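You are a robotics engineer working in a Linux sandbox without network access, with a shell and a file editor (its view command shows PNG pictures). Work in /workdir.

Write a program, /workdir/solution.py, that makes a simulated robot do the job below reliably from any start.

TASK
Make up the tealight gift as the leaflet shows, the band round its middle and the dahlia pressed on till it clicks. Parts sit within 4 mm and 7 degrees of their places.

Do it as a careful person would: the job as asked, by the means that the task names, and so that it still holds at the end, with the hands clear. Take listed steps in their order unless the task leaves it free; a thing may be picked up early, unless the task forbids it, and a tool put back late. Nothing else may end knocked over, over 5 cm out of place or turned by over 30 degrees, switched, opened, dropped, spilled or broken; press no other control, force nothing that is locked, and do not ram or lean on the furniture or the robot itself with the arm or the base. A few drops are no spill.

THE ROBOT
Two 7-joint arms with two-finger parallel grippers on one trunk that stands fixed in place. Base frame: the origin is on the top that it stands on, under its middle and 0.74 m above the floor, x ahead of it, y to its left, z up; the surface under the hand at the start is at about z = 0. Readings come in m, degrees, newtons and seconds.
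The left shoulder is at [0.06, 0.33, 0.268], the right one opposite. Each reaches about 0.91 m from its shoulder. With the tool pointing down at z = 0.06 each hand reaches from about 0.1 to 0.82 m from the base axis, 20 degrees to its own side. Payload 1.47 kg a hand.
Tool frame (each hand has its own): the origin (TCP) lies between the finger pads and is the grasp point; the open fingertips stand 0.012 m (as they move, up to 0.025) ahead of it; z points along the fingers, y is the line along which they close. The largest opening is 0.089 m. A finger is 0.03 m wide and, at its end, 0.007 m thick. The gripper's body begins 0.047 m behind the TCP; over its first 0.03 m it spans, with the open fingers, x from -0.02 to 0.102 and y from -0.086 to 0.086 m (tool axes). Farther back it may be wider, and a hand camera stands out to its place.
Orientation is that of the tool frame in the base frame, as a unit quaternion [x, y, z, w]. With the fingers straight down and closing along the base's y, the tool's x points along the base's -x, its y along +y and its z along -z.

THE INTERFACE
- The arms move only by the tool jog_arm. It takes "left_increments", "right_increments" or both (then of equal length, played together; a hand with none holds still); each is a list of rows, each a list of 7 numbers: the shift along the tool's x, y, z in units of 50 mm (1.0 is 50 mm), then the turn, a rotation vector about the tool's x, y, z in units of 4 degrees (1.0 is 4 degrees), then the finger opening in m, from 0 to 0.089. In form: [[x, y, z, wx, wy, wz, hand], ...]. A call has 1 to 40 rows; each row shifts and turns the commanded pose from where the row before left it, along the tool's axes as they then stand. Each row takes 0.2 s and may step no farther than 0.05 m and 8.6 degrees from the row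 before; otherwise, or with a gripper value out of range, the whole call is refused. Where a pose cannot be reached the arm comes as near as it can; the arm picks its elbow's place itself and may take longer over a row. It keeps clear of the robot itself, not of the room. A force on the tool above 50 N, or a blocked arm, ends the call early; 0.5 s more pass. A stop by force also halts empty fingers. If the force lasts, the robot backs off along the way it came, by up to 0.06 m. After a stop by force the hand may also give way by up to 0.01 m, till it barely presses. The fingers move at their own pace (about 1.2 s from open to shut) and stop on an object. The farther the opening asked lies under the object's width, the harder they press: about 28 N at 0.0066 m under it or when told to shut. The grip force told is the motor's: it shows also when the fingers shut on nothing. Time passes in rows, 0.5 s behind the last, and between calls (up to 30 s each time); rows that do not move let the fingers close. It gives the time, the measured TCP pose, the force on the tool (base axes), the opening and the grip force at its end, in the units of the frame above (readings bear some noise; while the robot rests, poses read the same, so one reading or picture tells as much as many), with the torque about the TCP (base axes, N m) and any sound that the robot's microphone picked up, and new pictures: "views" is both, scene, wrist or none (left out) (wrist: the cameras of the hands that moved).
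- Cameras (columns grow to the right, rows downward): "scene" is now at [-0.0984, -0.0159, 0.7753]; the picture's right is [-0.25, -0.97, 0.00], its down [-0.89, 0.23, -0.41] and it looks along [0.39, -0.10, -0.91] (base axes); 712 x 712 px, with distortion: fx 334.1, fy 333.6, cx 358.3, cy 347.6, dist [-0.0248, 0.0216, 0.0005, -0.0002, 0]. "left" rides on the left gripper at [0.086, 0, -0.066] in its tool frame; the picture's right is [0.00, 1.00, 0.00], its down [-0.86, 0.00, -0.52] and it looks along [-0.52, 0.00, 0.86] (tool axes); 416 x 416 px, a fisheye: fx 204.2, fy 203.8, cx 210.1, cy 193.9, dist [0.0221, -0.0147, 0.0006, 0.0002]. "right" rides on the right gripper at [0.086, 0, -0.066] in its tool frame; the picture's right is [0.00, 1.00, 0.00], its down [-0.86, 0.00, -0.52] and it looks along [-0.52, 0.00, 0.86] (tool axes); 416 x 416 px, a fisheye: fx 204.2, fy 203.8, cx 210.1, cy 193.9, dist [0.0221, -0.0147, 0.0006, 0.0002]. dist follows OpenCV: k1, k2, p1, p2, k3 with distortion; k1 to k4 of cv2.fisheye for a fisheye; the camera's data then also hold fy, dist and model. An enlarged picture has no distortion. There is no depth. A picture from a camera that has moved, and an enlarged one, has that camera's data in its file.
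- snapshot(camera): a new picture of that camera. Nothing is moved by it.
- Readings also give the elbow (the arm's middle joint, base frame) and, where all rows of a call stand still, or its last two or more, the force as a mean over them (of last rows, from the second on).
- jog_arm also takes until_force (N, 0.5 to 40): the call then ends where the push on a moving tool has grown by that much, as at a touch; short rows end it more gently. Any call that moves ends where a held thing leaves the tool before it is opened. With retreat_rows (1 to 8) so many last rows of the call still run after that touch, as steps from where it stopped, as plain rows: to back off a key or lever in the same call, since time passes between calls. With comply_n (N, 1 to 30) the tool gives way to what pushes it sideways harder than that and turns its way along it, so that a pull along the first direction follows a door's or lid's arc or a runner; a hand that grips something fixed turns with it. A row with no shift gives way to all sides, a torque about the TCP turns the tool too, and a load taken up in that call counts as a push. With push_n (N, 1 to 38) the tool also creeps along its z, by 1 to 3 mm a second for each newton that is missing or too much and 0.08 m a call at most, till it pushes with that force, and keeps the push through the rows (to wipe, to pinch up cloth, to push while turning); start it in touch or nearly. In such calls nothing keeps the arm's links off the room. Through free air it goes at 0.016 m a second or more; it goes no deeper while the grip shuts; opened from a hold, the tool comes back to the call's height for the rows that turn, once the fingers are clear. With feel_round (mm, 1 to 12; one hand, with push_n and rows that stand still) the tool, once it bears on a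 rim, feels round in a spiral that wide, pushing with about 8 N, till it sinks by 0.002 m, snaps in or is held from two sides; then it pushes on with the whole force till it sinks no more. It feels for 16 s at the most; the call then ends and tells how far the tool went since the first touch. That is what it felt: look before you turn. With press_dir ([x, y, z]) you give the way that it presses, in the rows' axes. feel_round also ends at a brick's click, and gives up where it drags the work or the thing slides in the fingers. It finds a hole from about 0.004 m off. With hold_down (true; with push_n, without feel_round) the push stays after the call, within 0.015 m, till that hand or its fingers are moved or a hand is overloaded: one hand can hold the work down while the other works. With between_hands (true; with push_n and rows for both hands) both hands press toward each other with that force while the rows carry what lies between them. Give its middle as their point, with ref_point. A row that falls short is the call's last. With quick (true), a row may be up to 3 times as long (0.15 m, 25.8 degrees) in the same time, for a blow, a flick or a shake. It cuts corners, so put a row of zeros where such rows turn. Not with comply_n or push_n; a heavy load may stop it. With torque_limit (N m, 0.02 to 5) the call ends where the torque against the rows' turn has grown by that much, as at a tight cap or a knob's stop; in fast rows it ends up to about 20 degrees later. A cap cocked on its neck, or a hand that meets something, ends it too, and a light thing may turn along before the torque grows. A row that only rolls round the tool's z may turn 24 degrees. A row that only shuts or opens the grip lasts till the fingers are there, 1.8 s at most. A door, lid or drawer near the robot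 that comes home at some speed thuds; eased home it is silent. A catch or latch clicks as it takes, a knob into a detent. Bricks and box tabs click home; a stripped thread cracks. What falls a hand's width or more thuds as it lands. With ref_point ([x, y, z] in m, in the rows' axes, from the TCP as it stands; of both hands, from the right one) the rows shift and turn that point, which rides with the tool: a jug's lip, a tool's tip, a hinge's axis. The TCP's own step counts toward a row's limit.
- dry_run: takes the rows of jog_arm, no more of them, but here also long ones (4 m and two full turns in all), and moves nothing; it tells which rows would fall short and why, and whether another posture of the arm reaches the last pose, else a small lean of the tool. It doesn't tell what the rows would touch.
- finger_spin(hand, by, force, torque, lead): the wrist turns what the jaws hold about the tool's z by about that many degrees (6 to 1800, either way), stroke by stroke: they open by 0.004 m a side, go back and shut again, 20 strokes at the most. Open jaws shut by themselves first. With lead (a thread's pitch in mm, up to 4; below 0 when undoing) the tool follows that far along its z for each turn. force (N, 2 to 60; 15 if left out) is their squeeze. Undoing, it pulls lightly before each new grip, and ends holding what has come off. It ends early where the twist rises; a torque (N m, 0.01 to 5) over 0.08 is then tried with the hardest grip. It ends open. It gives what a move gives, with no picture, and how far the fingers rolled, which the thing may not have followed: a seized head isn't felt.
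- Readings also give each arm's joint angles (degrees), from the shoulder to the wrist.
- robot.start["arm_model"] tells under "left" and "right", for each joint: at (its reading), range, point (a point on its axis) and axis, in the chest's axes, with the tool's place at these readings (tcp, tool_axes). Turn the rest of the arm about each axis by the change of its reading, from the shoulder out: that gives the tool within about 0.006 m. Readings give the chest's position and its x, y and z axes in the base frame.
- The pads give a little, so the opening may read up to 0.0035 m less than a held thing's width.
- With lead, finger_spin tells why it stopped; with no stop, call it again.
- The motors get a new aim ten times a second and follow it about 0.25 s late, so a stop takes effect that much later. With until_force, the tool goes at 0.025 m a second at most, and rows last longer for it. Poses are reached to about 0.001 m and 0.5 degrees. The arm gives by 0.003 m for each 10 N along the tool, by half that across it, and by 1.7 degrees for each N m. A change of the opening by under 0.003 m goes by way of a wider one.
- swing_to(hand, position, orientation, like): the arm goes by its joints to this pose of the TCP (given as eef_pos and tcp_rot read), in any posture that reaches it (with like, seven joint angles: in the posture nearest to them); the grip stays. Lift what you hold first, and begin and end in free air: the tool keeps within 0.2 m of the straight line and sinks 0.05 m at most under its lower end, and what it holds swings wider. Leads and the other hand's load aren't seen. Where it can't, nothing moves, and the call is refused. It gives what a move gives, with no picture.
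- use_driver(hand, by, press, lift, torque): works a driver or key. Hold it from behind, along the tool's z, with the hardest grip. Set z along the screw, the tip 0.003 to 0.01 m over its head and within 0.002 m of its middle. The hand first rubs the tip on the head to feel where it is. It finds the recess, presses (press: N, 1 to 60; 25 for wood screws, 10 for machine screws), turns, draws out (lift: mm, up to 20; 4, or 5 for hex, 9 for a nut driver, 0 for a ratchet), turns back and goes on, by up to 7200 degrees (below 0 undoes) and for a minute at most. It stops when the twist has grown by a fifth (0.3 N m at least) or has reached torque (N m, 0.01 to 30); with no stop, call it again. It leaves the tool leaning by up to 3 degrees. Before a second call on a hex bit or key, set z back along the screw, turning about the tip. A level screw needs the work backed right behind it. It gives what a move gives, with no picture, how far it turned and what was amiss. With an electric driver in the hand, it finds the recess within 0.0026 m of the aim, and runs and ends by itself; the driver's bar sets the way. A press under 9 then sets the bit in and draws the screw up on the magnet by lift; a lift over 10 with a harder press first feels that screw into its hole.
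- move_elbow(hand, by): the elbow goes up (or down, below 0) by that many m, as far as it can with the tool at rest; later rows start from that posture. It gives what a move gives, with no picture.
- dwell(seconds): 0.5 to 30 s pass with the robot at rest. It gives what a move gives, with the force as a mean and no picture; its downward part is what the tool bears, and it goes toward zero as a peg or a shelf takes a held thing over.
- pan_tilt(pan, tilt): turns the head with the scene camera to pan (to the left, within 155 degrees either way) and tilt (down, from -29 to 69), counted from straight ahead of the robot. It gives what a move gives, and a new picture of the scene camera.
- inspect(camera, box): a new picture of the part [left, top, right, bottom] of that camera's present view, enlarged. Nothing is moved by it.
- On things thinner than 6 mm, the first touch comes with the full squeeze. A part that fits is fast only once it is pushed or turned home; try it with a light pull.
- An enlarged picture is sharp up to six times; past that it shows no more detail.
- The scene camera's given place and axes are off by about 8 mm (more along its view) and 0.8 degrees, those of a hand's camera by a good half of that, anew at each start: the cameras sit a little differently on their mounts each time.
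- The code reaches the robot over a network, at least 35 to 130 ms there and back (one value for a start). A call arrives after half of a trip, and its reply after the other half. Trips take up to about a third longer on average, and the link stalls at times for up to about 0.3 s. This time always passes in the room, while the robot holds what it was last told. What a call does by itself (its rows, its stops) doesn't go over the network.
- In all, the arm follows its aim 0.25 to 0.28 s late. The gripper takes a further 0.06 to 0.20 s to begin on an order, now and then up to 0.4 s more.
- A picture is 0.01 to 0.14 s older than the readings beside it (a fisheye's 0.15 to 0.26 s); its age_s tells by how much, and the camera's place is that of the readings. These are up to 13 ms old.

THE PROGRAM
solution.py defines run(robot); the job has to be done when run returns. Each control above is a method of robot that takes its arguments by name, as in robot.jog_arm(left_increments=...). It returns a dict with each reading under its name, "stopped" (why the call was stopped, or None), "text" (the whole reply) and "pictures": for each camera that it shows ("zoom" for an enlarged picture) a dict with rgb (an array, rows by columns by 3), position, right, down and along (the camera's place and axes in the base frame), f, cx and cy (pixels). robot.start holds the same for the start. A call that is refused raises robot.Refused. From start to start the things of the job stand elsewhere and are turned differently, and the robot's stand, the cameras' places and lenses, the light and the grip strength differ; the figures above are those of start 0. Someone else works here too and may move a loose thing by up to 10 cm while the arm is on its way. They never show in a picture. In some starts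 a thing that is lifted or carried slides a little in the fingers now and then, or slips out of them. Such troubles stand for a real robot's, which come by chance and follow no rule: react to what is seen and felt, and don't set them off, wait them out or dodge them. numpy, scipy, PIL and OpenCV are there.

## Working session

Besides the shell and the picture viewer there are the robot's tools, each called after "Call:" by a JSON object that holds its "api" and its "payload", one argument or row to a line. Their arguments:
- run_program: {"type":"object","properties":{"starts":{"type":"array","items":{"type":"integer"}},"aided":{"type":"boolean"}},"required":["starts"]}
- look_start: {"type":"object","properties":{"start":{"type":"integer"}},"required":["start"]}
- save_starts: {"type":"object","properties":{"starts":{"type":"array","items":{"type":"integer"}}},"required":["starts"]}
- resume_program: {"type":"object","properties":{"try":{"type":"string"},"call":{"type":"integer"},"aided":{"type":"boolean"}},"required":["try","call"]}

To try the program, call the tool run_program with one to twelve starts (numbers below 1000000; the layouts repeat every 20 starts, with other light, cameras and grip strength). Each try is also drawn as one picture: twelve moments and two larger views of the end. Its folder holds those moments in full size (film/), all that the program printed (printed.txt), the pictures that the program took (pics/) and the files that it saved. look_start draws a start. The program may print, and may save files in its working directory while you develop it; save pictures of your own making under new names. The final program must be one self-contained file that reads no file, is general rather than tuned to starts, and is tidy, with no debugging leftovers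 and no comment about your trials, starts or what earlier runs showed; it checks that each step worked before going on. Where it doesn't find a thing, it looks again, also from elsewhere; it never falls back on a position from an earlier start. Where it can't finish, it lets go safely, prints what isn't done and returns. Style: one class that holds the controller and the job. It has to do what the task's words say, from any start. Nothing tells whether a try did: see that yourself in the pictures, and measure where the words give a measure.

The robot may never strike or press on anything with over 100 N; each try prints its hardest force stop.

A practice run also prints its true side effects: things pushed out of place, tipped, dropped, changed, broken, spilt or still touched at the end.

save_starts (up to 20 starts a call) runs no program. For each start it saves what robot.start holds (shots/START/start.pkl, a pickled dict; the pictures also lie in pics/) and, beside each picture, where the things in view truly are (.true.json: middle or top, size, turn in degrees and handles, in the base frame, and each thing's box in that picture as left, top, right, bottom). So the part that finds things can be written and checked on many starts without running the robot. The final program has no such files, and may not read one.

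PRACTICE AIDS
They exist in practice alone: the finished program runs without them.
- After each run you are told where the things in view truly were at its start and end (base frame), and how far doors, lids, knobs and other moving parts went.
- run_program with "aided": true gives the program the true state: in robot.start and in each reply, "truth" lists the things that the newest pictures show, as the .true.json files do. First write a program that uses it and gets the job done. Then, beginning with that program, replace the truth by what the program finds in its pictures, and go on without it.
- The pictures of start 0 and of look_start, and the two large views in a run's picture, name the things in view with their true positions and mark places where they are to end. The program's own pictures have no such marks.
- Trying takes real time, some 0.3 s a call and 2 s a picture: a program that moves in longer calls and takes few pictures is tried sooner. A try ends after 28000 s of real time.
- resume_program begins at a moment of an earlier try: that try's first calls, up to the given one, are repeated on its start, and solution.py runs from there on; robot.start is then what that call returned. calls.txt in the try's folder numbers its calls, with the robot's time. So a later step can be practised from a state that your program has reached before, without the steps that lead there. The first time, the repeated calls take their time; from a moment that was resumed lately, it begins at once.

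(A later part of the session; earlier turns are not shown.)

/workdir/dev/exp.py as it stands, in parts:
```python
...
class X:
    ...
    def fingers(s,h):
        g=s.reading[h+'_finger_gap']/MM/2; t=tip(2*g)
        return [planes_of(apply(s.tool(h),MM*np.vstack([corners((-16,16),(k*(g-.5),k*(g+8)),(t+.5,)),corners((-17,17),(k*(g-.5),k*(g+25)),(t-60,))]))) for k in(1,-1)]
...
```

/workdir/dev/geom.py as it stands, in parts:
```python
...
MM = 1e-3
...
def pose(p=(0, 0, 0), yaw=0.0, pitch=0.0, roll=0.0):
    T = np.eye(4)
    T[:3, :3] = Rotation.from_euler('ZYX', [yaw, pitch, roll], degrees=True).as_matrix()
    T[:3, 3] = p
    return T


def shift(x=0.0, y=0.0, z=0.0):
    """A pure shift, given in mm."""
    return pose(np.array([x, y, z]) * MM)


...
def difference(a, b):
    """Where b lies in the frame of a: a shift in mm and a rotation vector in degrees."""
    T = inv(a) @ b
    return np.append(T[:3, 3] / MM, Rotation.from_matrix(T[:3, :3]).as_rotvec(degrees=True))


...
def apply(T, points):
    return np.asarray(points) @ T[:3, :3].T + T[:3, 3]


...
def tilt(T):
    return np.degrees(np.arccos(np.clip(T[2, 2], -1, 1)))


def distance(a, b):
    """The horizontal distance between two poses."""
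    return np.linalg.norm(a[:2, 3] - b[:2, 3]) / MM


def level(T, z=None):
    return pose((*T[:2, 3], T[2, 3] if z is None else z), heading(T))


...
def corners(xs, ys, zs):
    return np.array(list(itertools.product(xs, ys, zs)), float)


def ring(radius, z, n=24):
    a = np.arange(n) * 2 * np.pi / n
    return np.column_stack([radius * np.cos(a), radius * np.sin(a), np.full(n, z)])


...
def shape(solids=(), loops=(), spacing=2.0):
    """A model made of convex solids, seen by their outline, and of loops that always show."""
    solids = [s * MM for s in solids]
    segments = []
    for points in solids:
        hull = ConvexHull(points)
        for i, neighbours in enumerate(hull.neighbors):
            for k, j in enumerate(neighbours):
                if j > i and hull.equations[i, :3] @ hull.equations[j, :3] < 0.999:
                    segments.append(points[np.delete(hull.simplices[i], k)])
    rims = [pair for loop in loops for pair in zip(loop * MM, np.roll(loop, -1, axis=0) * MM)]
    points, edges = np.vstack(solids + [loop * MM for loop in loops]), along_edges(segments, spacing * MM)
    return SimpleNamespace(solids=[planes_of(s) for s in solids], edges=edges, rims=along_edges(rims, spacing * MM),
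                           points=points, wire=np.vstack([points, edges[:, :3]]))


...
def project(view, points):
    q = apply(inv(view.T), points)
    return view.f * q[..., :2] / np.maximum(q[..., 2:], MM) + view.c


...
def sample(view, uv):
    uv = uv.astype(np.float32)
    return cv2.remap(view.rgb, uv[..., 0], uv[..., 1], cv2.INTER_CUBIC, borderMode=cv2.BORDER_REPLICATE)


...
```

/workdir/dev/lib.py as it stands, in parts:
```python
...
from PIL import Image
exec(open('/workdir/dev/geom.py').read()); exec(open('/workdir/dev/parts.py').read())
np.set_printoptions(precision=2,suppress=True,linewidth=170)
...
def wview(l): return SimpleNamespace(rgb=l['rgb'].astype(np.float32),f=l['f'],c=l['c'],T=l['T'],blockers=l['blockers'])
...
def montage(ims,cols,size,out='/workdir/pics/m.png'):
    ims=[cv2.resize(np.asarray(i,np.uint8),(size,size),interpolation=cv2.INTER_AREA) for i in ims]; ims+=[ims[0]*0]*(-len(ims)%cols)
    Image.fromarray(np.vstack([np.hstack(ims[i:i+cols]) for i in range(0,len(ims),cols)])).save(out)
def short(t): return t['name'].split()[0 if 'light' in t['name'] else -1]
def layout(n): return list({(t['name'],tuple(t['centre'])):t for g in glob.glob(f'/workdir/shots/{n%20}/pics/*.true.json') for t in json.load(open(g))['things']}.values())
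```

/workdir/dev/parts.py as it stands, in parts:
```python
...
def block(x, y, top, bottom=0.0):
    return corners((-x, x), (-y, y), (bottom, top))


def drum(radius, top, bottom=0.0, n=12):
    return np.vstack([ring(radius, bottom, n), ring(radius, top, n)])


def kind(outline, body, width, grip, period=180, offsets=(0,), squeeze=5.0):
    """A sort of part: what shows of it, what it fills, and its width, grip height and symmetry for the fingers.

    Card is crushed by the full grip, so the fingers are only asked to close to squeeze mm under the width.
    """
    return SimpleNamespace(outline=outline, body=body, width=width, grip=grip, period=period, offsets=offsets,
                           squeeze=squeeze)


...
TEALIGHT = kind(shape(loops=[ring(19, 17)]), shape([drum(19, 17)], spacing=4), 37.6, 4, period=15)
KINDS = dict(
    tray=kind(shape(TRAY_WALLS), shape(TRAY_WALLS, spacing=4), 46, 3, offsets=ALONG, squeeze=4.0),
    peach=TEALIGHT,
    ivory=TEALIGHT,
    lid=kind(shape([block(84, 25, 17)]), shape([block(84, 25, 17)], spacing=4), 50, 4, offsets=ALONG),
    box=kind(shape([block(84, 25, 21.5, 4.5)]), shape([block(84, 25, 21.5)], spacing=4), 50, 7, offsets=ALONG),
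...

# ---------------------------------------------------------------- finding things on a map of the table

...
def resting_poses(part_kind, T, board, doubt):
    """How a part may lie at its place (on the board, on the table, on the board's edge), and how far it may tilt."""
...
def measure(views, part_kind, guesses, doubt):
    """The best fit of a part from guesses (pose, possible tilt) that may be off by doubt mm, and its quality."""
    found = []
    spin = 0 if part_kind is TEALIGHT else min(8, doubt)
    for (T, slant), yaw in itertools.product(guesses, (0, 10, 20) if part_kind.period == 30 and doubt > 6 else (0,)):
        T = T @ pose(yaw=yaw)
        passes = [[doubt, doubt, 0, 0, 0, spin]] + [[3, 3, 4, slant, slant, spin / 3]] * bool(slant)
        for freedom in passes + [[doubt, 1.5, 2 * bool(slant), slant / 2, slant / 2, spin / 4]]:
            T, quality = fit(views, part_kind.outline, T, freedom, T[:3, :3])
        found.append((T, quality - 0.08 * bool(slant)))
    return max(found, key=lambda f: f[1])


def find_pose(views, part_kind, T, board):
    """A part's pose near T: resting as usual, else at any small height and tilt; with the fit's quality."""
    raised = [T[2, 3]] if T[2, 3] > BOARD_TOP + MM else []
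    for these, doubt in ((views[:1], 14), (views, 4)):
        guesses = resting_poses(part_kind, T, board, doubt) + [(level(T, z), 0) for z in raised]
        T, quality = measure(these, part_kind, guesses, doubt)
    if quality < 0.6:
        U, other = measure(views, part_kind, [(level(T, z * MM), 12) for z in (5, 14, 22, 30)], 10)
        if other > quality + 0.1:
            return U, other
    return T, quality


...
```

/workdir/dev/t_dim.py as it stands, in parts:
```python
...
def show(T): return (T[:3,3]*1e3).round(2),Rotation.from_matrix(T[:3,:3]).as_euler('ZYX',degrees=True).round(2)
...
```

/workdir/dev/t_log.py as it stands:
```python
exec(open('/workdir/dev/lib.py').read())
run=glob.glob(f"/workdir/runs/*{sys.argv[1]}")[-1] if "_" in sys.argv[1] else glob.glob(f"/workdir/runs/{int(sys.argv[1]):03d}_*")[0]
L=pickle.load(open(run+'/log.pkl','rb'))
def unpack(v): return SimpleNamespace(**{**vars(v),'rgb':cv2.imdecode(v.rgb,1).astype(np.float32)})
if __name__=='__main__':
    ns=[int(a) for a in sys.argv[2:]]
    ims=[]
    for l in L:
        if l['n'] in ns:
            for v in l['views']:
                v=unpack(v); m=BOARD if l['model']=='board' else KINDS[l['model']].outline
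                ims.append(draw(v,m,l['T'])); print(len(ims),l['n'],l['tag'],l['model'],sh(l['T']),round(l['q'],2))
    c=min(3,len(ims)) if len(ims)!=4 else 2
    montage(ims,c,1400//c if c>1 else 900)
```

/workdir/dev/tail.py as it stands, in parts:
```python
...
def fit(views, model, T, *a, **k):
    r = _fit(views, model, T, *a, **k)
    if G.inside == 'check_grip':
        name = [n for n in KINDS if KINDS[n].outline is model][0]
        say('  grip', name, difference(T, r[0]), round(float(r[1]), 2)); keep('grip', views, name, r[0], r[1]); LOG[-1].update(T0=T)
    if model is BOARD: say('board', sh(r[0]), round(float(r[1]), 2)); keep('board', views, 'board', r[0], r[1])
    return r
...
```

```bash
cd /workdir; grep -v "  found" runs/023_start14/log.txt | awk '/STEP the band/{f=1} f' | head -75 | cut -c1-240
```

```text
[285 330s] STEP the band
[285 330s]  plan band 2 0.1s r c75 o73 lean20 off1 j7 -99 -> [327.9 372.4   0. ] y-90.0 t0.0
[294 341s]   pose band 2 [ 438.5 -347.1    8. ] y94.1 t0.0 0.85 moved 5.1
[294 341s]  plan band 2 0.1s r c75 o73 lean20 off1 j7 -97 -> [327.9 372.4   0. ] y-90.0 t0.0
[297 344s]   look band [0.3 0.  0. ] 1.0
[302 350s]  held band gap 54.1 13.3N
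[304 352s]    ! jog_arm ['stopped in row 16 (right hand): the held thing left the tool; the commanded pose is now the measured one'] 1.0 [array([-22, -36,  -1, 111,   0, 104, -22]), array([ 19,   5,  15, 144,  39,  26, -93])]
[304 355s] TROUBLE in order the band slipped out of the fingers
[311 360s] missing [] 1.5s
[311 360s] STEP the band
[311 360s]  plan band 2 0.1s l c32 o73 lean0 off-0 j7 -34 -> [327.9 372.4   0. ] y90.0 t0.0
[318 372s]   pose band 2 [ 409.8 -157.2    8. ] y-86.9 t0.0 1.0 moved 5.3
[318 372s]  plan band 2 0.1s l c32 o73 lean0 off-0 j7 -33 -> [327.9 372.4   0. ] y90.0 t0.0
[321 374s]   look band [ 0.1 -0.  -0. ] 0.99
[328 381s]  held band gap 54.3 11.9N
[332 391s]  lowered [ 0.3 -0.5 -0.3  0.2  0.2 -0.3]
[334 394s] STEP the band
[334 394s]  plan band 2 0.0s l c24 o73 lean10 off-0 j7 81 -> [327.9 372.4   0. ] y-90.0 t0.0
[342 404s]   pose band 2 [328.4 372.4   0. ] y89.7 t0.0 0.97 moved 0.3
[342 404s] STEP the band
[342 404s]  plan box 0 0.0s r c2 o68 lean0 off-0 j7 -33
[351 417s]   pose box 2 [327.   97.5   8. ] y90.0 t0.0 0.96 moved 9.6
[351 417s] STEP the band
[351 417s]  plan box 0 0.0s r c70 o68 lean12 off-72 j7 143
[356 426s]   look box [0.5 0.  0. ] 0.59
[363 434s]  held box gap 50.0 13.1N
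[364 437s]  plan band 0 0.0s l c24 o73 lean12 off-3 j7 80
[368 442s]   look band [0.1 0.1 0. ] 0.93
[369 442s]   look box [-1.2 -0.2 -0.2] 0.58
[374 448s]  held band gap 54.6 13.1N
[377 450s]   grip band [-6.1  0.   3.1 -0.  -4.5  0. ] 0.62
[383 455s]    ! jog_arm [] 9.5 [array([ -4, -12,  -5, 168,  16,  25,  67]), array([ 61,  30,   1, 112,  11,  28, 142])]
[384 455s]    ! jog_arm [] 9.0 [array([ -4, -12,  -5, 168,  16,  25,  67]), array([ 61,  30,   1, 112,  11,  28, 142])]
[388 459s]   grip band [-0.5  0.   0.3 -0.  -0.7  0. ] 0.59
[399 468s]   grip band [-0.1  0.  -0.   0.  -0.1 -0. ] 0.57
[402 469s]    ! jog_arm [] 9.3 [array([ -3, -12,  -3, 169,  15,  24,  70]), array([ 60,  29,   1, 114,  11,  28, 141])]
[407 474s]   grip band [ 0.   0.   0.  -0.  -0.2  0. ] 0.61
[415 479s]    ! jog_arm [] 9.9 [array([ -3, -12,  -2, 169,  15,  24,  72]), array([ 60,  29,   1, 114,  11,  28, 141])]
[416 481s] TROUBLE in thread the band won't go over the end of the box
[420 487s] TROUBLE in move_together the right hand fell short of its goal
[428 496s] missing [] 1.5s
[428 496s] STEP the band
[428 496s]  plan band 2 0.1s l c60 o73 lean0 off-0 j7 100 -> [327.9 372.4   0. ] y-90.0 t0.0
[435 508s]   pose band 2 [328.5 342.2   0. ] y-89.9 t0.0 0.78 moved 4.9
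[435 508s]  plan band 64 0.1s l c24 o73 lean0 off-0 j7 87 -> [425.6 157.4   8. ] y-90.0 t0.0
[438 511s]   look band [0.1 0.1 0.2] 0.82
[441 515s]  held band gap 54.3 13.8N
[447 524s]  lowered [ 0.4  0.   0.  -0.2  0.  -0.2]
[449 527s] STEP the band
[449 527s]  plan band 2 0.1s l c23 o73 lean0 off-0 j7 115 -> [327.9 372.4   0. ] y-90.0 t0.0
[455 532s]   pose band 2 [425.6 157.    8. ] y-90.4 t0.0 1.0 moved 0.4
[455 532s]  plan band 2 0.1s l c23 o73 lean0 off-0 j7 115 -> [327.9 372.4   0. ] y-90.0 t0.0
[458 534s]   look band [0.2 0.1 0.1] 1.0
[462 539s]  held band gap 54.5 13.1N
[466 547s]  lowered [-0.2  1.   0.   0.2  0.   0.2]
[468 549s] STEP the band
[468 549s]  plan band 2 0.0s l c26 o73 lean10 off-0 j7 81 -> [327.9 372.4   0. ] y-90.0 t0.0
[474 554s]   pose band 2 [328.7 373.    0. ] y-89.8 t0.0 0.94 moved 0.4
[474 554s] STEP the band
[474 554s]  plan box 0 0.0s r c1 o68 lean0 off-0 j7 -26
[483 568s]   pose box 2 [330.8 219.6   8. ] y90.4 t0.0 0.28 moved 8.5
[486 573s]   pose box 3 [330.8 219.5   8. ] y90.4 t0.0 0.26 moved 8.6
[486 573s] TROUBLE in locate the box is not where it was
[491 579s] missing [] 1.5s
[491 579s] STEP the band
[491 579s]  plan band 2 0.0s l c30 o73 lean10 off-0 j7 83 -> [327.9 372.4   0. ] y-90.0 t0.0
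[498 589s]   pose band 2 [328.6 373.1   0. ] y-89.9 t0.0 1.0 moved 9.4
[498 589s] STEP the band
[498 589s]  plan box 0 0.0s r c1 o68 lean0 off-0 j7 -26
[507 602s]   pose box 2 [330.7 243.4   8. ] y90.4 t0.0 0.94 moved 9.5
[507 602s] STEP the band
[507 602s]  plan box 0 0.0s r c78 o68 lean12 off-72 j7 151
[512 610s]   look box [ 0.6  0.  -0. ] 0.7
[519 617s]  held box gap 50.1 13.3N
[525 622s]  plan band 0 0.0s l c24 o73 lean12 off-3 j7 80
```

```bash
cd /workdir; python3 dev/t_log.py 23_start20 313 329 337 370 155 230
```

```text
1 155 look tray [329.38   0.11   8.  ] [89.29  0.   -0.  ] 0.75
2 155 look peach [325.44 -61.62   9.92] [-90.74   0.25  -0.25] 0.25
3 155 look peach [327.54  59.86  10.06] [89.33 -0.15  0.08] 0.48
4 230 look tray [329.33   0.76   8.  ] [89.72  0.   -0.  ] 0.95
5 230 look peach [328.06 -59.94   9.92] [-90.3  -0.    0. ] 0.54
6 230 look peach [328.54  60.81  10.06] [89.76 -0.15  0.08] 0.46
7 230 look peach [329.69  22.27   9.89] [-90.32   0.23  -0.16] 0.46
8 230 look peach [329.44 -20.26  10.05] [89.47  0.24 -0.  ] 0.51
9 313 look box [329.08   0.34   8.  ] [89.49  0.    0.  ] 0.74
10 329 look box [328.64 241.85   8.  ] [89.71  0.08 -0.  ] 0.88
11 337 grip band [329.29 358.38   8.49] [-89.87  -4.14  -0.02] 0.24
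12 370 look box [328.81 247.47   8.  ] [89.77  0.    0.  ] 0.26
```

View /workdir/pics/m.png

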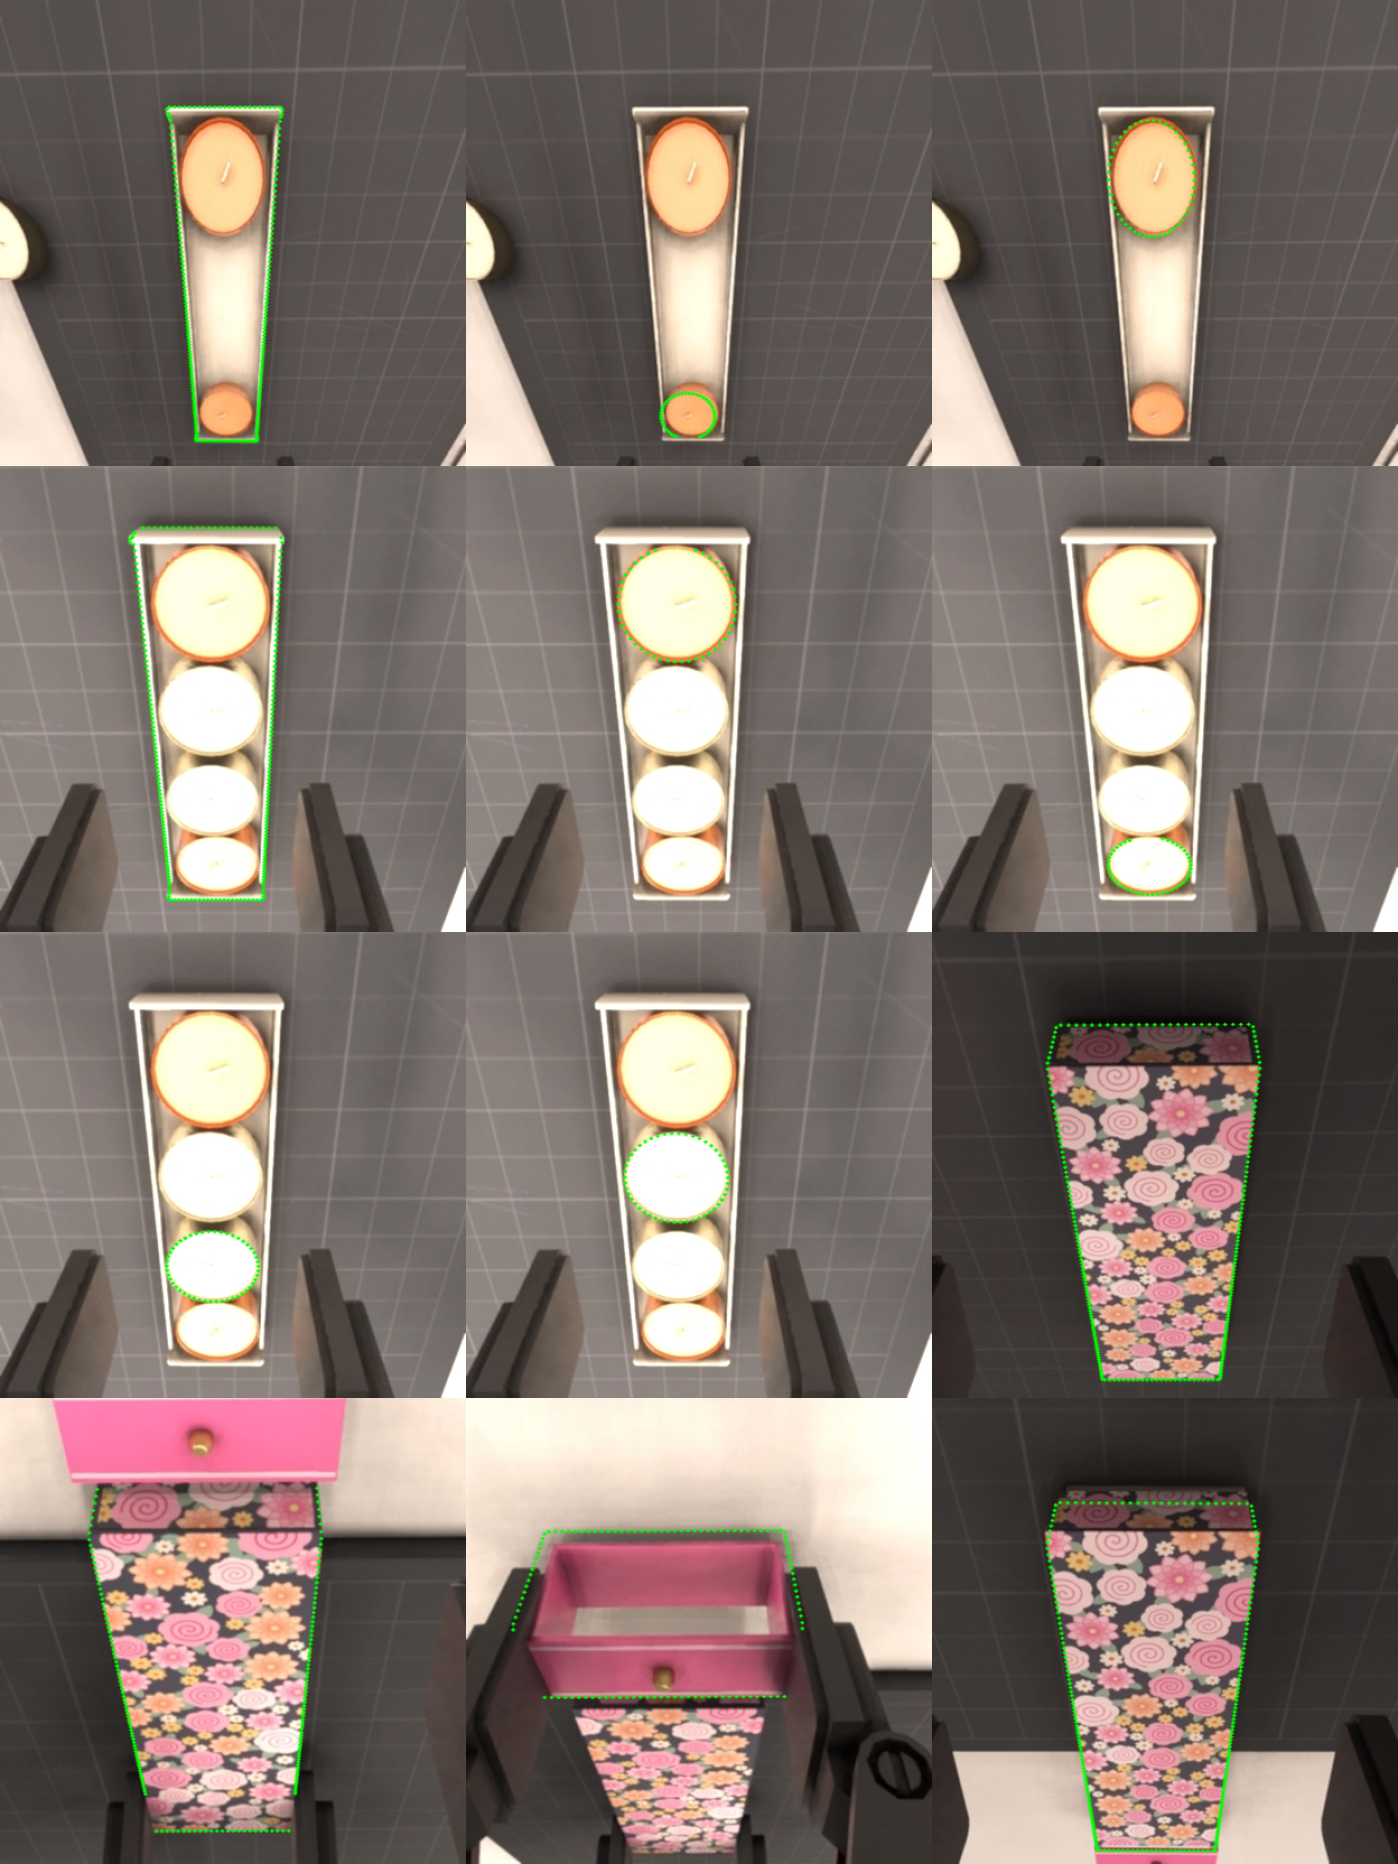

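```bash
cd /workdir; cat >> dev/lib.py <<'EOF'
def unpack(v): return SimpleNamespace(**{**vars(v),'rgb':cv2.imdecode(v.rgb,1).astype(np.float32)})
def logs(pat,tag=None,model=None):
    for f in sorted(glob.glob(f'/workdir/runs/{pat}/log.pkl')):
        for l in pickle.load(open(f,'rb')):
            if tag in (None,l['tag']) and model in (None,l['model']): yield dict(l,run=f.split('/')[3],views=[unpack(v) for v in l['views']])
EOF
cat > dev/t_box.py <<'EOF'
exec(open('dev/lib.py').read())
top=corners((-84,84),(-25,25),(21.5,))[[0,1,3,2]]
Ms=dict(a=KINDS['box'].outline,b=shape([block(84,25,21.5,4.5),block(82,23,5)]),c=shape(loops=[top]),d=shape([block(84,25,21.5,4.5)],[top]))
for l in logs('023*','look','box'):
    print(l['run'][-2:],l['n'],end=' ')
    for k,M in Ms.items():
        K=SimpleNamespace(outline=M,period=180)
        for d in (1.5,6):
            T,q=measure(l['views'],K,[(l['T0'],0)],d); print(f"{difference(l['T0'],T)[0]:5.1f}/{q:.2f}",end=' ')
        print('|',end='')
    print()
EOF
python3 dev/t_box.py
```

```text
14 356   0.5/0.62   0.5/0.62 |  0.5/0.83   0.5/0.80 |  0.4/0.72   0.4/0.72 |  0.4/0.69   0.4/0.69 |
14 369  -1.2/0.58  -1.2/0.60 | -1.0/0.92  -1.1/0.91 | -0.5/0.66  -0.5/0.66 | -0.9/0.60  -1.0/0.58 |
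14 512   0.6/0.69   0.6/0.69 |  0.6/0.41   1.5/0.64 |  0.4/0.64   0.4/0.64 |  0.4/0.68   0.4/0.68 |
14 530  -1.0/0.54  -1.0/0.54 | -0.8/0.92  -0.9/0.92 | -0.4/0.65  -0.4/0.65 | -0.7/0.58  -0.7/0.57 |
14 570  -1.1/0.72   5.8/0.43 | -0.3/0.74   5.8/0.31 | -0.1/0.61   3.5/0.33 | -0.0/0.54   5.8/0.41 |
14 585   0.0/0.35  -7.0/0.77 | -0.0/0.35  -6.9/0.27 |  0.7/0.26  -6.2/0.64 |  0.8/0.28  -6.9/0.62 |
14 646   0.2/0.53   0.2/0.53 |  1.0/0.52   1.0/0.52 | -0.1/0.64  -0.1/0.64 |  0.0/0.70   0.0/0.70 |
14 667  -1.7/0.96  -2.5/0.96 | -1.7/0.96  -2.5/0.96 | -1.2/0.59  -1.3/0.60 | -1.4/0.68  -2.3/0.35 |
14 807  -1.1/0.72   7.7/0.42 | -0.3/0.76   7.6/0.43 | -0.2/0.65  -0.2/0.65 | -0.2/0.44   7.7/0.40 |
14 823  -0.8/0.61  -8.6/0.52 | -0.1/0.31  -7.8/0.61 |  0.6/0.38   1.0/0.41 | -0.8/0.46  -8.6/0.55 |
20 313  -0.3/0.80  -0.3/0.79 |  0.4/0.47   0.5/0.47 | -0.1/0.75  -0.1/0.75 | -0.2/0.82  -0.2/0.83 |
20 329  -0.7/0.88  -0.8/0.88 | -0.7/0.88  -0.8/0.88 |  0.1/0.67   0.1/0.68 | -0.2/0.71  -0.2/0.71 |
20 370  -1.1/0.72   4.2/0.28 | -0.0/0.74   4.2/0.36 | -0.0/0.65  -0.0/0.64 |  0.1/0.50   4.2/0.20 |
20 388  -0.8/0.74   4.8/0.25 |  0.2/0.73   4.7/0.34 |  0.2/0.64   0.2/0.64 |  0.2/0.49   4.8/0.21 |
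20 406  -1.2/0.75   4.1/0.28 | -0.1/0.76   4.2/0.38 | -0.1/0.64  -0.1/0.64 |  0.0/0.52   4.1/0.21 |
20 424  -1.0/0.73   4.5/0.27 | -0.2/0.72   4.5/0.32 | -0.1/0.65  -0.1/0.65 | -0.0/0.49   4.5/0.22 |
20 442   0.6/0.41   4.1/0.28 |  0.4/0.81   4.1/0.36 |  0.2/0.68   0.2/0.68 |  0.3/0.51   4.1/0.24 |
20 460  -1.1/0.72   4.1/0.27 | -0.2/0.75   4.1/0.31 | -0.1/0.65  -0.1/0.65 |  0.0/0.54   4.1/0.21 |
20 478  -0.9/0.70   4.8/0.26 | -0.0/0.73   4.8/0.32 |  0.2/0.64   0.2/0.64 |  0.3/0.54   4.8/0.21 |
20 496  -1.0/0.73   4.4/0.31 | -0.0/0.74   4.3/0.33 | -0.1/0.65  -0.1/0.65 | -0.0/0.49   4.4/0.25 |
20 514  -0.9/0.71   4.2/0.29 |  0.1/0.75   4.3/0.32 |  0.1/0.65   0.1/0.65 |  0.2/0.53   0.3/0.52 |
20 532  -0.8/0.70   4.7/0.29 |  0.2/0.76   4.7/0.34 |  0.3/0.64   0.3/0.64 |  0.3/0.52   4.7/0.21 |
20 550  -0.9/0.70   4.6/0.25 |  0.0/0.74   4.5/0.34 |  0.1/0.64   0.1/0.64 |  0.2/0.51   4.5/0.21 |
20 568  -1.2/0.73   3.7/0.29 | -0.2/0.76   3.6/0.39 | -0.0/0.72  -0.0/0.72 |  0.2/0.60   0.3/0.64 |
20 586   1.3/0.28   4.2/0.30 |  2.5/0.30   4.1/0.34 | -0.0/0.64  -0.0/0.64 |  0.1/0.55   4.2/0.23 |
20 604  -1.0/0.71   4.0/0.32 |  0.1/0.76   4.0/0.35 |  0.1/0.68   0.1/0.68 |  0.3/0.59   4.0/0.27 |
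```

```bash
cd /workdir; cat > dev/t_in.py <<'EOF'
exec(open('dev/lib.py').read())
ims=[]
for l in logs('023*','look','peach'):
    if l['T0'][2,3]>.009 and len(ims)<20:
        v=l['views'][0]; T=level(l['T0'],.0093)
        g=np.stack(np.meshgrid(np.linspace(-26,26,260),np.linspace(-26,26,260),[17]),-1)[:,:,0]*MM
        im=sample(v,project(v,apply(pose(T[:3,3],90),g))).clip(0,255).astype(np.uint8)
        for a in range(0,360,30): cv2.circle(im,(int(130+95*np.cos(np.radians(a))),int(130+95*np.sin(np.radians(a)))),1,(0,255,0),-1)
        ims.append(im)
montage(ims,5,260)
EOF
python3 dev/t_in.py
```

```text
(no output)
```

View /workdir/pics/m.png

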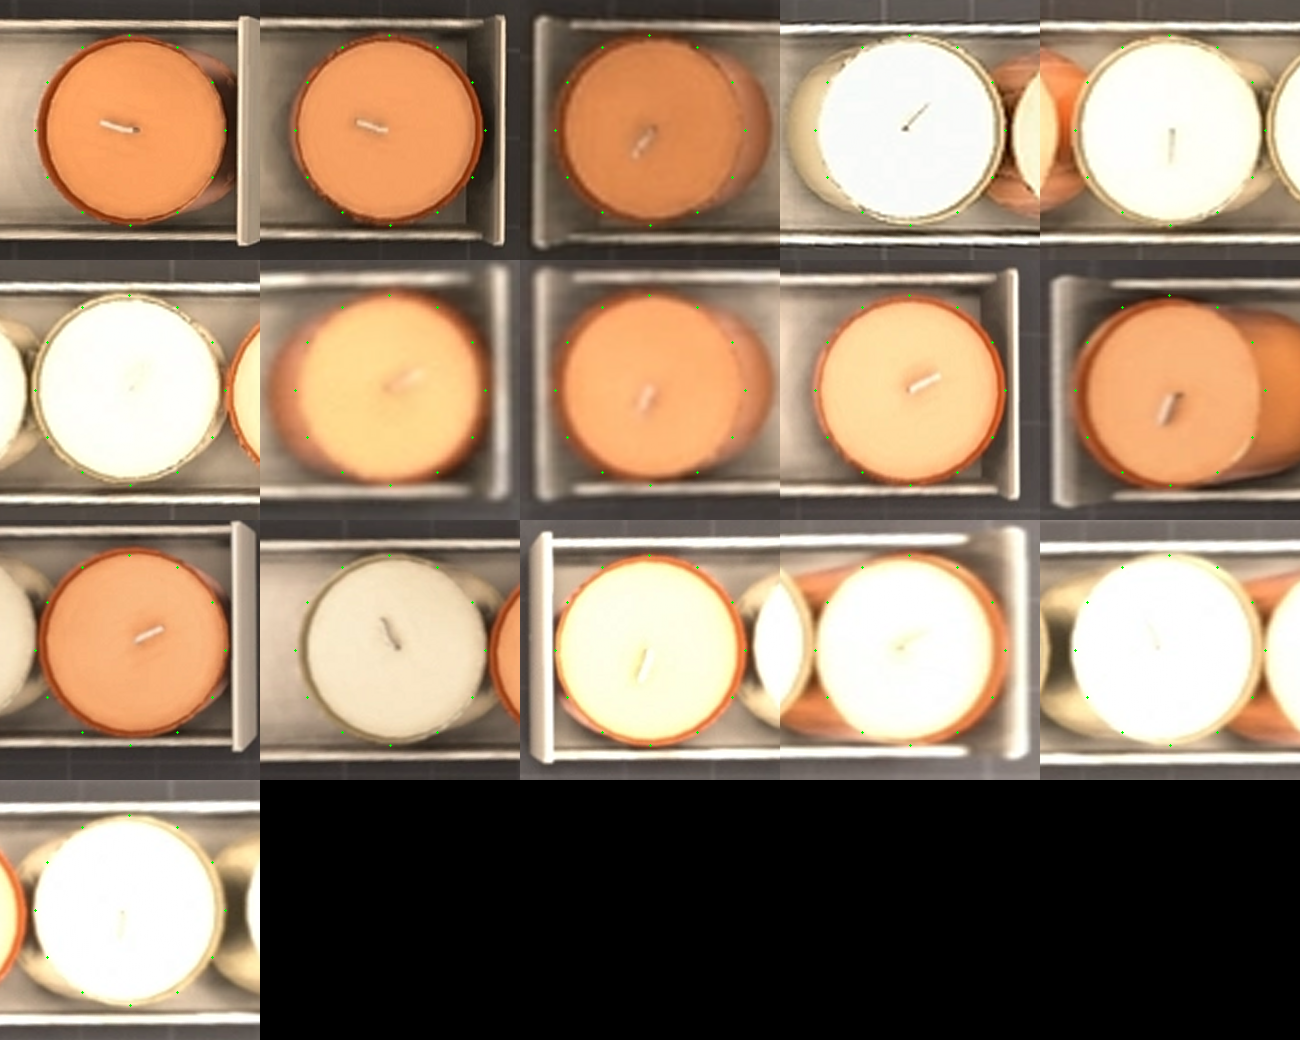

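```bash
cd /workdir; cat > dev/t_in.py <<'EOF'
exec(open('dev/lib.py').read())
Ms=[TEALIGHT.outline]+[shape(loops=[ring(r,z)[::-1]]) for r,z in ((17.4,16.4),(17.8,16.4),(17.6,17),(17.6,15.8))]
R={0:[],1:[]}
for l in logs('02[13]*','look','peach'):
    T=level(l['T0'],.0093 if l['T0'][2,3]>.009 else .008); row=[]
    for M in Ms:
        TEALIGHT.outline=M
        U,q=measure(l['views'],TEALIGHT,[(T,0)],4); e=l['views'][0].T[:2,3]-T[:2,3]; e/=np.linalg.norm(e)
        row.append([(U-T)[:2,3]@e*1e3,distance(U,T),q,measure(l['views'],TEALIGHT,[(T@shift(13,5),0)],4)[1]])
    R[int(T[2,3]>.009)].append(row)
for k,r in R.items():
    r=np.array(r); print(k,len(r)); print(' bias',r[...,0].mean(0),'sd',r[...,0].std(0),'max',r[...,1].max(0),'\n q',r[...,2].mean(0),r[...,2].min(0),'false',r[...,3].max(0))
EOF
python3 dev/t_in.py
```

```text
0 14
 bias [-0.34  0.01  0.14  0.43 -0.27] sd [1.05 0.85 0.93 0.87 0.86] max [2.7  2.75 2.18 2.4  2.46] 
 q [0.83 0.66 0.92 0.83 0.72] [0.48 0.41 0.61 0.45 0.42] false [0.19 0.19 0.18 0.18 0.21]
1 16
 bias [ 0.29 -0.01  0.34  0.62 -0.23] sd [1.02 0.52 0.5  0.6  0.61] max [2.18 1.74 1.73 2.28 1.73] 
 q [0.47 0.5  0.76 0.69 0.53] [0.26 0.33 0.38 0.41 0.37] false [0.34 0.24 0.2  0.2  0.15]
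```

```bash
cd /workdir; python3 - <<'EOF'
p=open('dev/parts.py').read()
a=p.index("def kind("); b=p.index("# ---------------------------------------------------------------- finding things on a map")
p=p[:a]+'''def face(x, y, z):
    return shape(loops=[corners((-x, x), (-y, y), (z,))[[0, 2, 3, 1]]])


def kind(outlines, body, width, grip, period=180, offsets=(0,), squeeze=5.0):
    """A sort of part: what may show of it, what it fills, and its width, grip height and symmetry for the fingers.

    Card is crushed by the full grip, so the fingers are only asked to close to squeeze mm under the width.
    """
    return SimpleNamespace(outline=outlines[0], outlines=outlines, body=shape(body, spacing=4), width=width, grip=grip,
                           period=period, offsets=offsets, squeeze=squeeze)


PETALS = np.vstack([apply(pose(yaw=a), [[22.1, -1.6, 7.5], [22.1, 1.6, 7.5], [18.6, 5, 8]]) for a in range(0, 360, 30)])
TRAY_WALLS = [block(82, 23.1, 12)] + [corners((80.3 * s, 81.7 * s), (-22.6, 22.6), (1, 20)) for s in (1, -1)]
WAX = ring(17.8, 16.4)[::-1]  # clockwise, because its plain side is the inside
BOARD = shape([block(160, 390, 0, -8)], spacing=6)
ALONG = (0, 25, -25, 50, -50)
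TEALIGHT = kind([shape(loops=[ring(19, 17)]), shape(loops=[WAX])], [drum(19, 17)], 37.6, 4, period=15)
KINDS = dict(
    tray=kind([shape(TRAY_WALLS)], TRAY_WALLS, 46, 3, offsets=ALONG, squeeze=4),
    peach=TEALIGHT,
    ivory=TEALIGHT,
    lid=kind([shape([block(84, 25, 17)]), face(84, 25, 17)], [block(84, 25, 17)], 50, 4, offsets=ALONG),
    box=kind([shape([block(84, 25, 21.5, 4.5), block(82, 23, 5)]), face(84, 25, 21.5)], [block(84, 25, 21.5)], 50, 7,
             offsets=ALONG, squeeze=6),
    band=kind([shape([block(13, 27.3, 25.8)], spacing=1.5), face(13, 27.3, 25.8)],
              [block(13, 27.3, 25.8), drum(2.5, 30, 25.8)], 54.6, 6),
    dahlia=kind([shape(loops=[PETALS, ring(4.6, 13.2, 12)])], [np.vstack([drum(21, 8), ring(4.3, 16, 12)])], 41, 2.5,
                period=30))


'''+p[b:]
p=p.replace('''    for (T, slant), yaw in itertools.product(guesses, (0, 10, 20) if part_kind.period == 30 and doubt > 6 else (0,)):
''','''    yaws = (0, 10, 20) if part_kind.period == 30 and doubt > 6 else (0,)
    for (T, slant), yaw, model in itertools.product(guesses, yaws, part_kind.outlines):
''').replace("T, quality = fit(views, part_kind.outline, T, freedom, T[:3, :3])","T, quality = fit(views, model, T, freedom, T[:3, :3])")
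p=p.replace('''        guesses = resting_poses(part_kind, T, board, doubt) + [(level(T, z), 0) for z in raised]
        T, quality = measure(these, part_kind, guesses, doubt)
''','''        places = [T @ shift(x) for x in ((0, 22, -22) if doubt > 4 and part_kind.offsets is ALONG else (0,))]
        guesses = [guess for U in places for guess in resting_poses(part_kind, U, board, doubt)]
        T, quality = measure(these, part_kind, guesses + [(level(T, z), 0) for z in raised], doubt)
''')
open('dev/parts.py','w').write(p)
EOF
cat > dev/t_box.py <<'EOF'
exec(open('dev/lib.py').read())
for l in logs('023*','look','box'):
    print(l['run'][-2:],l['n'],end=' ')
    for M in KINDS['box'].outlines:
        K=SimpleNamespace(outlines=[M],period=180)
        for d in (1.5,6):
            T,q=measure(l['views'],K,[(l['T0'],0)],d); print(f"{difference(l['T0'],T)[0]:5.1f}/{q:.2f}",end=' ')
        print('|',end='')
    print()
EOF
python3 dev/t_box.py | head -14
```

```text
14 356   0.5/0.83   0.5/0.80 |  0.4/0.88   0.4/0.88 |
14 369  -1.0/0.92  -1.1/0.91 | -0.7/0.60  -0.7/0.60 |
14 512   0.6/0.41   1.5/0.64 |  0.4/0.85  -0.6/0.64 |
14 530  -0.8/0.92  -0.9/0.92 | -0.6/0.59  -0.6/0.59 |
14 570  -0.3/0.74   5.8/0.31 | -0.1/0.69   5.8/0.56 |
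14 585  -0.0/0.35  -6.9/0.27 | -0.4/0.29  -6.6/0.58 |
14 646   1.0/0.52   1.0/0.52 | -1.1/0.50  -1.1/0.50 |
14 667  -1.7/0.96  -2.5/0.96 | -1.4/0.60  -2.5/0.28 |
14 807  -0.3/0.76   7.6/0.43 | -0.2/0.69  -1.3/0.48 |
14 823  -0.1/0.31  -7.8/0.61 |  0.4/0.36  -8.3/0.51 |
20 313   0.4/0.47   0.5/0.47 | -0.2/0.80  -0.4/0.62 |
20 329  -0.7/0.88  -0.8/0.88 | -0.2/0.65  -0.3/0.66 |
20 370  -0.0/0.74   4.2/0.36 | -0.0/0.67   4.1/0.23 |
20 388   0.2/0.73   4.7/0.34 |  0.2/0.69   4.7/0.22 |
```

```bash
cd /workdir; python3 - <<'EOF'
p=open('dev/parts.py').read()
p=p.replace('''def face(x, y, z):
    return shape(loops=[corners((-x, x), (-y, y), (z,))[[0, 2, 3, 1]]])
''','''def face(x, y, z):
    return shape(loops=[corners((-x, x), (-y, y), (z,))[[0, 1, 3, 2]]])
''').replace("  # clockwise, because its plain side is the inside","")
open('dev/parts.py','w').write(p)
g=open('dev/geom.py').read()
g=g.replace('''    """A model made of convex solids, seen by their outline, and of loops that always show."""''','''    """A model made of convex solids, seen by their outline, and of loops with plain ground on their right."""''')
open('dev/geom.py','w').write(g)
EOF
cat > dev/t_loc.py <<'EOF'
exec(open('dev/lib.py').read())
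rng=np.random.default_rng(0); ims=[]; Q=[]
for f in sorted(glob.glob('runs/014*')+glob.glob('runs/016*')):
    L=pickle.load(open(f+'/log.pkl','rb')); TR=layout(int(f.split('start')[1]))
    B=[t for t in TR if 'board' in t['name']][0]; B=pose((*B['centre'][:2],.008),B['yaw']+90)
    P={}
    for l in L:
        if l['tag']=='part': P.setdefault(id(l['thing']),[]).append(l)
    print(f[-2:],end=' '); tt=[]
    for ls in P.values():
        t=ls[0]['thing']; name=short(t); K=KINDS[name]; V=[wview(l) for l in ls]
        T0=pose((*t['centre'][:2],.008),t['yaw']); G=T0@pose((*rng.uniform(-.008,.008,2)*[1+2*(K.offsets is ALONG),1],0),rng.uniform(-4,4)+(name=='dahlia')*rng.uniform(0,30))
        t0=time.time(); T2,q2=find_pose(V,K,G,B); tt.append(time.time()-t0); qw=find_pose(V,K,G@shift(35,35),B)[1] if len(sys.argv)>1 else 0
        c=apply(T2,[0,0,t['size'][2]/2]); e=np.hypot(*(c[:2]-t['centre'][:2]))*1e3
        (t['tilt'] or q2<.65 or tilt(T2)>1 or qw>.35 or e>1.5) and print(f"{name[:3]} {q2:.2f}({qw:.2f})/{e:.0f}"+(f"/t{tilt(T2):.0f},{t['tilt']}" if t['tilt'] or tilt(T2)>1 else ''),end='  ')
    print('\n    ',np.round(tt,1))
EOF
python3 dev/t_loc.py w
```

```text
24 dah 0.58(0.11)/1/t23,30  ivo 0.90(0.18)/1/t25,26  
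     [0.5 1.  3.7 0.3 0.3 1.5 0.3 1. ]
31 lid 0.69(0.21)/0/t9,8  
     [0.5 0.3 0.3 3.3 0.3 0.7 0.3 0.3]
37 pea 1.00(0.39)/0  ban 0.98(0.05)/2/t0,90  
     [0.6 0.6 0.3 0.3 1.  0.4 0.2 1. ]
20 ban 0.64(0.15)/1  
     [0.4 0.6 1.4 0.4 0.3 0.4 0.6]
22 tra 0.59(0.10)/1/t8,7  
     [0.3 0.3 3.1 0.4 0.3 0.3 0.3 1.2]
28 ivo 0.83(0.19)/0/t28,28  pea 0.88(0.16)/1/t22,23  
     [1.1 0.5 0.3 0.4 0.5 0.6 1.2 1. ]
29 lid 0.70(0.17)/0/t7,7  
     [0.4 0.7 0.3 0.3 0.3 0.3 0.3 2.9]
30 pea 0.97(0.70)/0  pea 0.71(0.18)/2  ivo 0.78(0.10)/1/t21,20  
     [0.4 0.3 0.3 0.3 0.7 0.3 1.1]
33 lid 0.80(0.33)/1/t17,17  tra 0.61(0.22)/1  
     [0.3 0.3 4.2 0.3 0.2 0.4 0.7 0.5]
```

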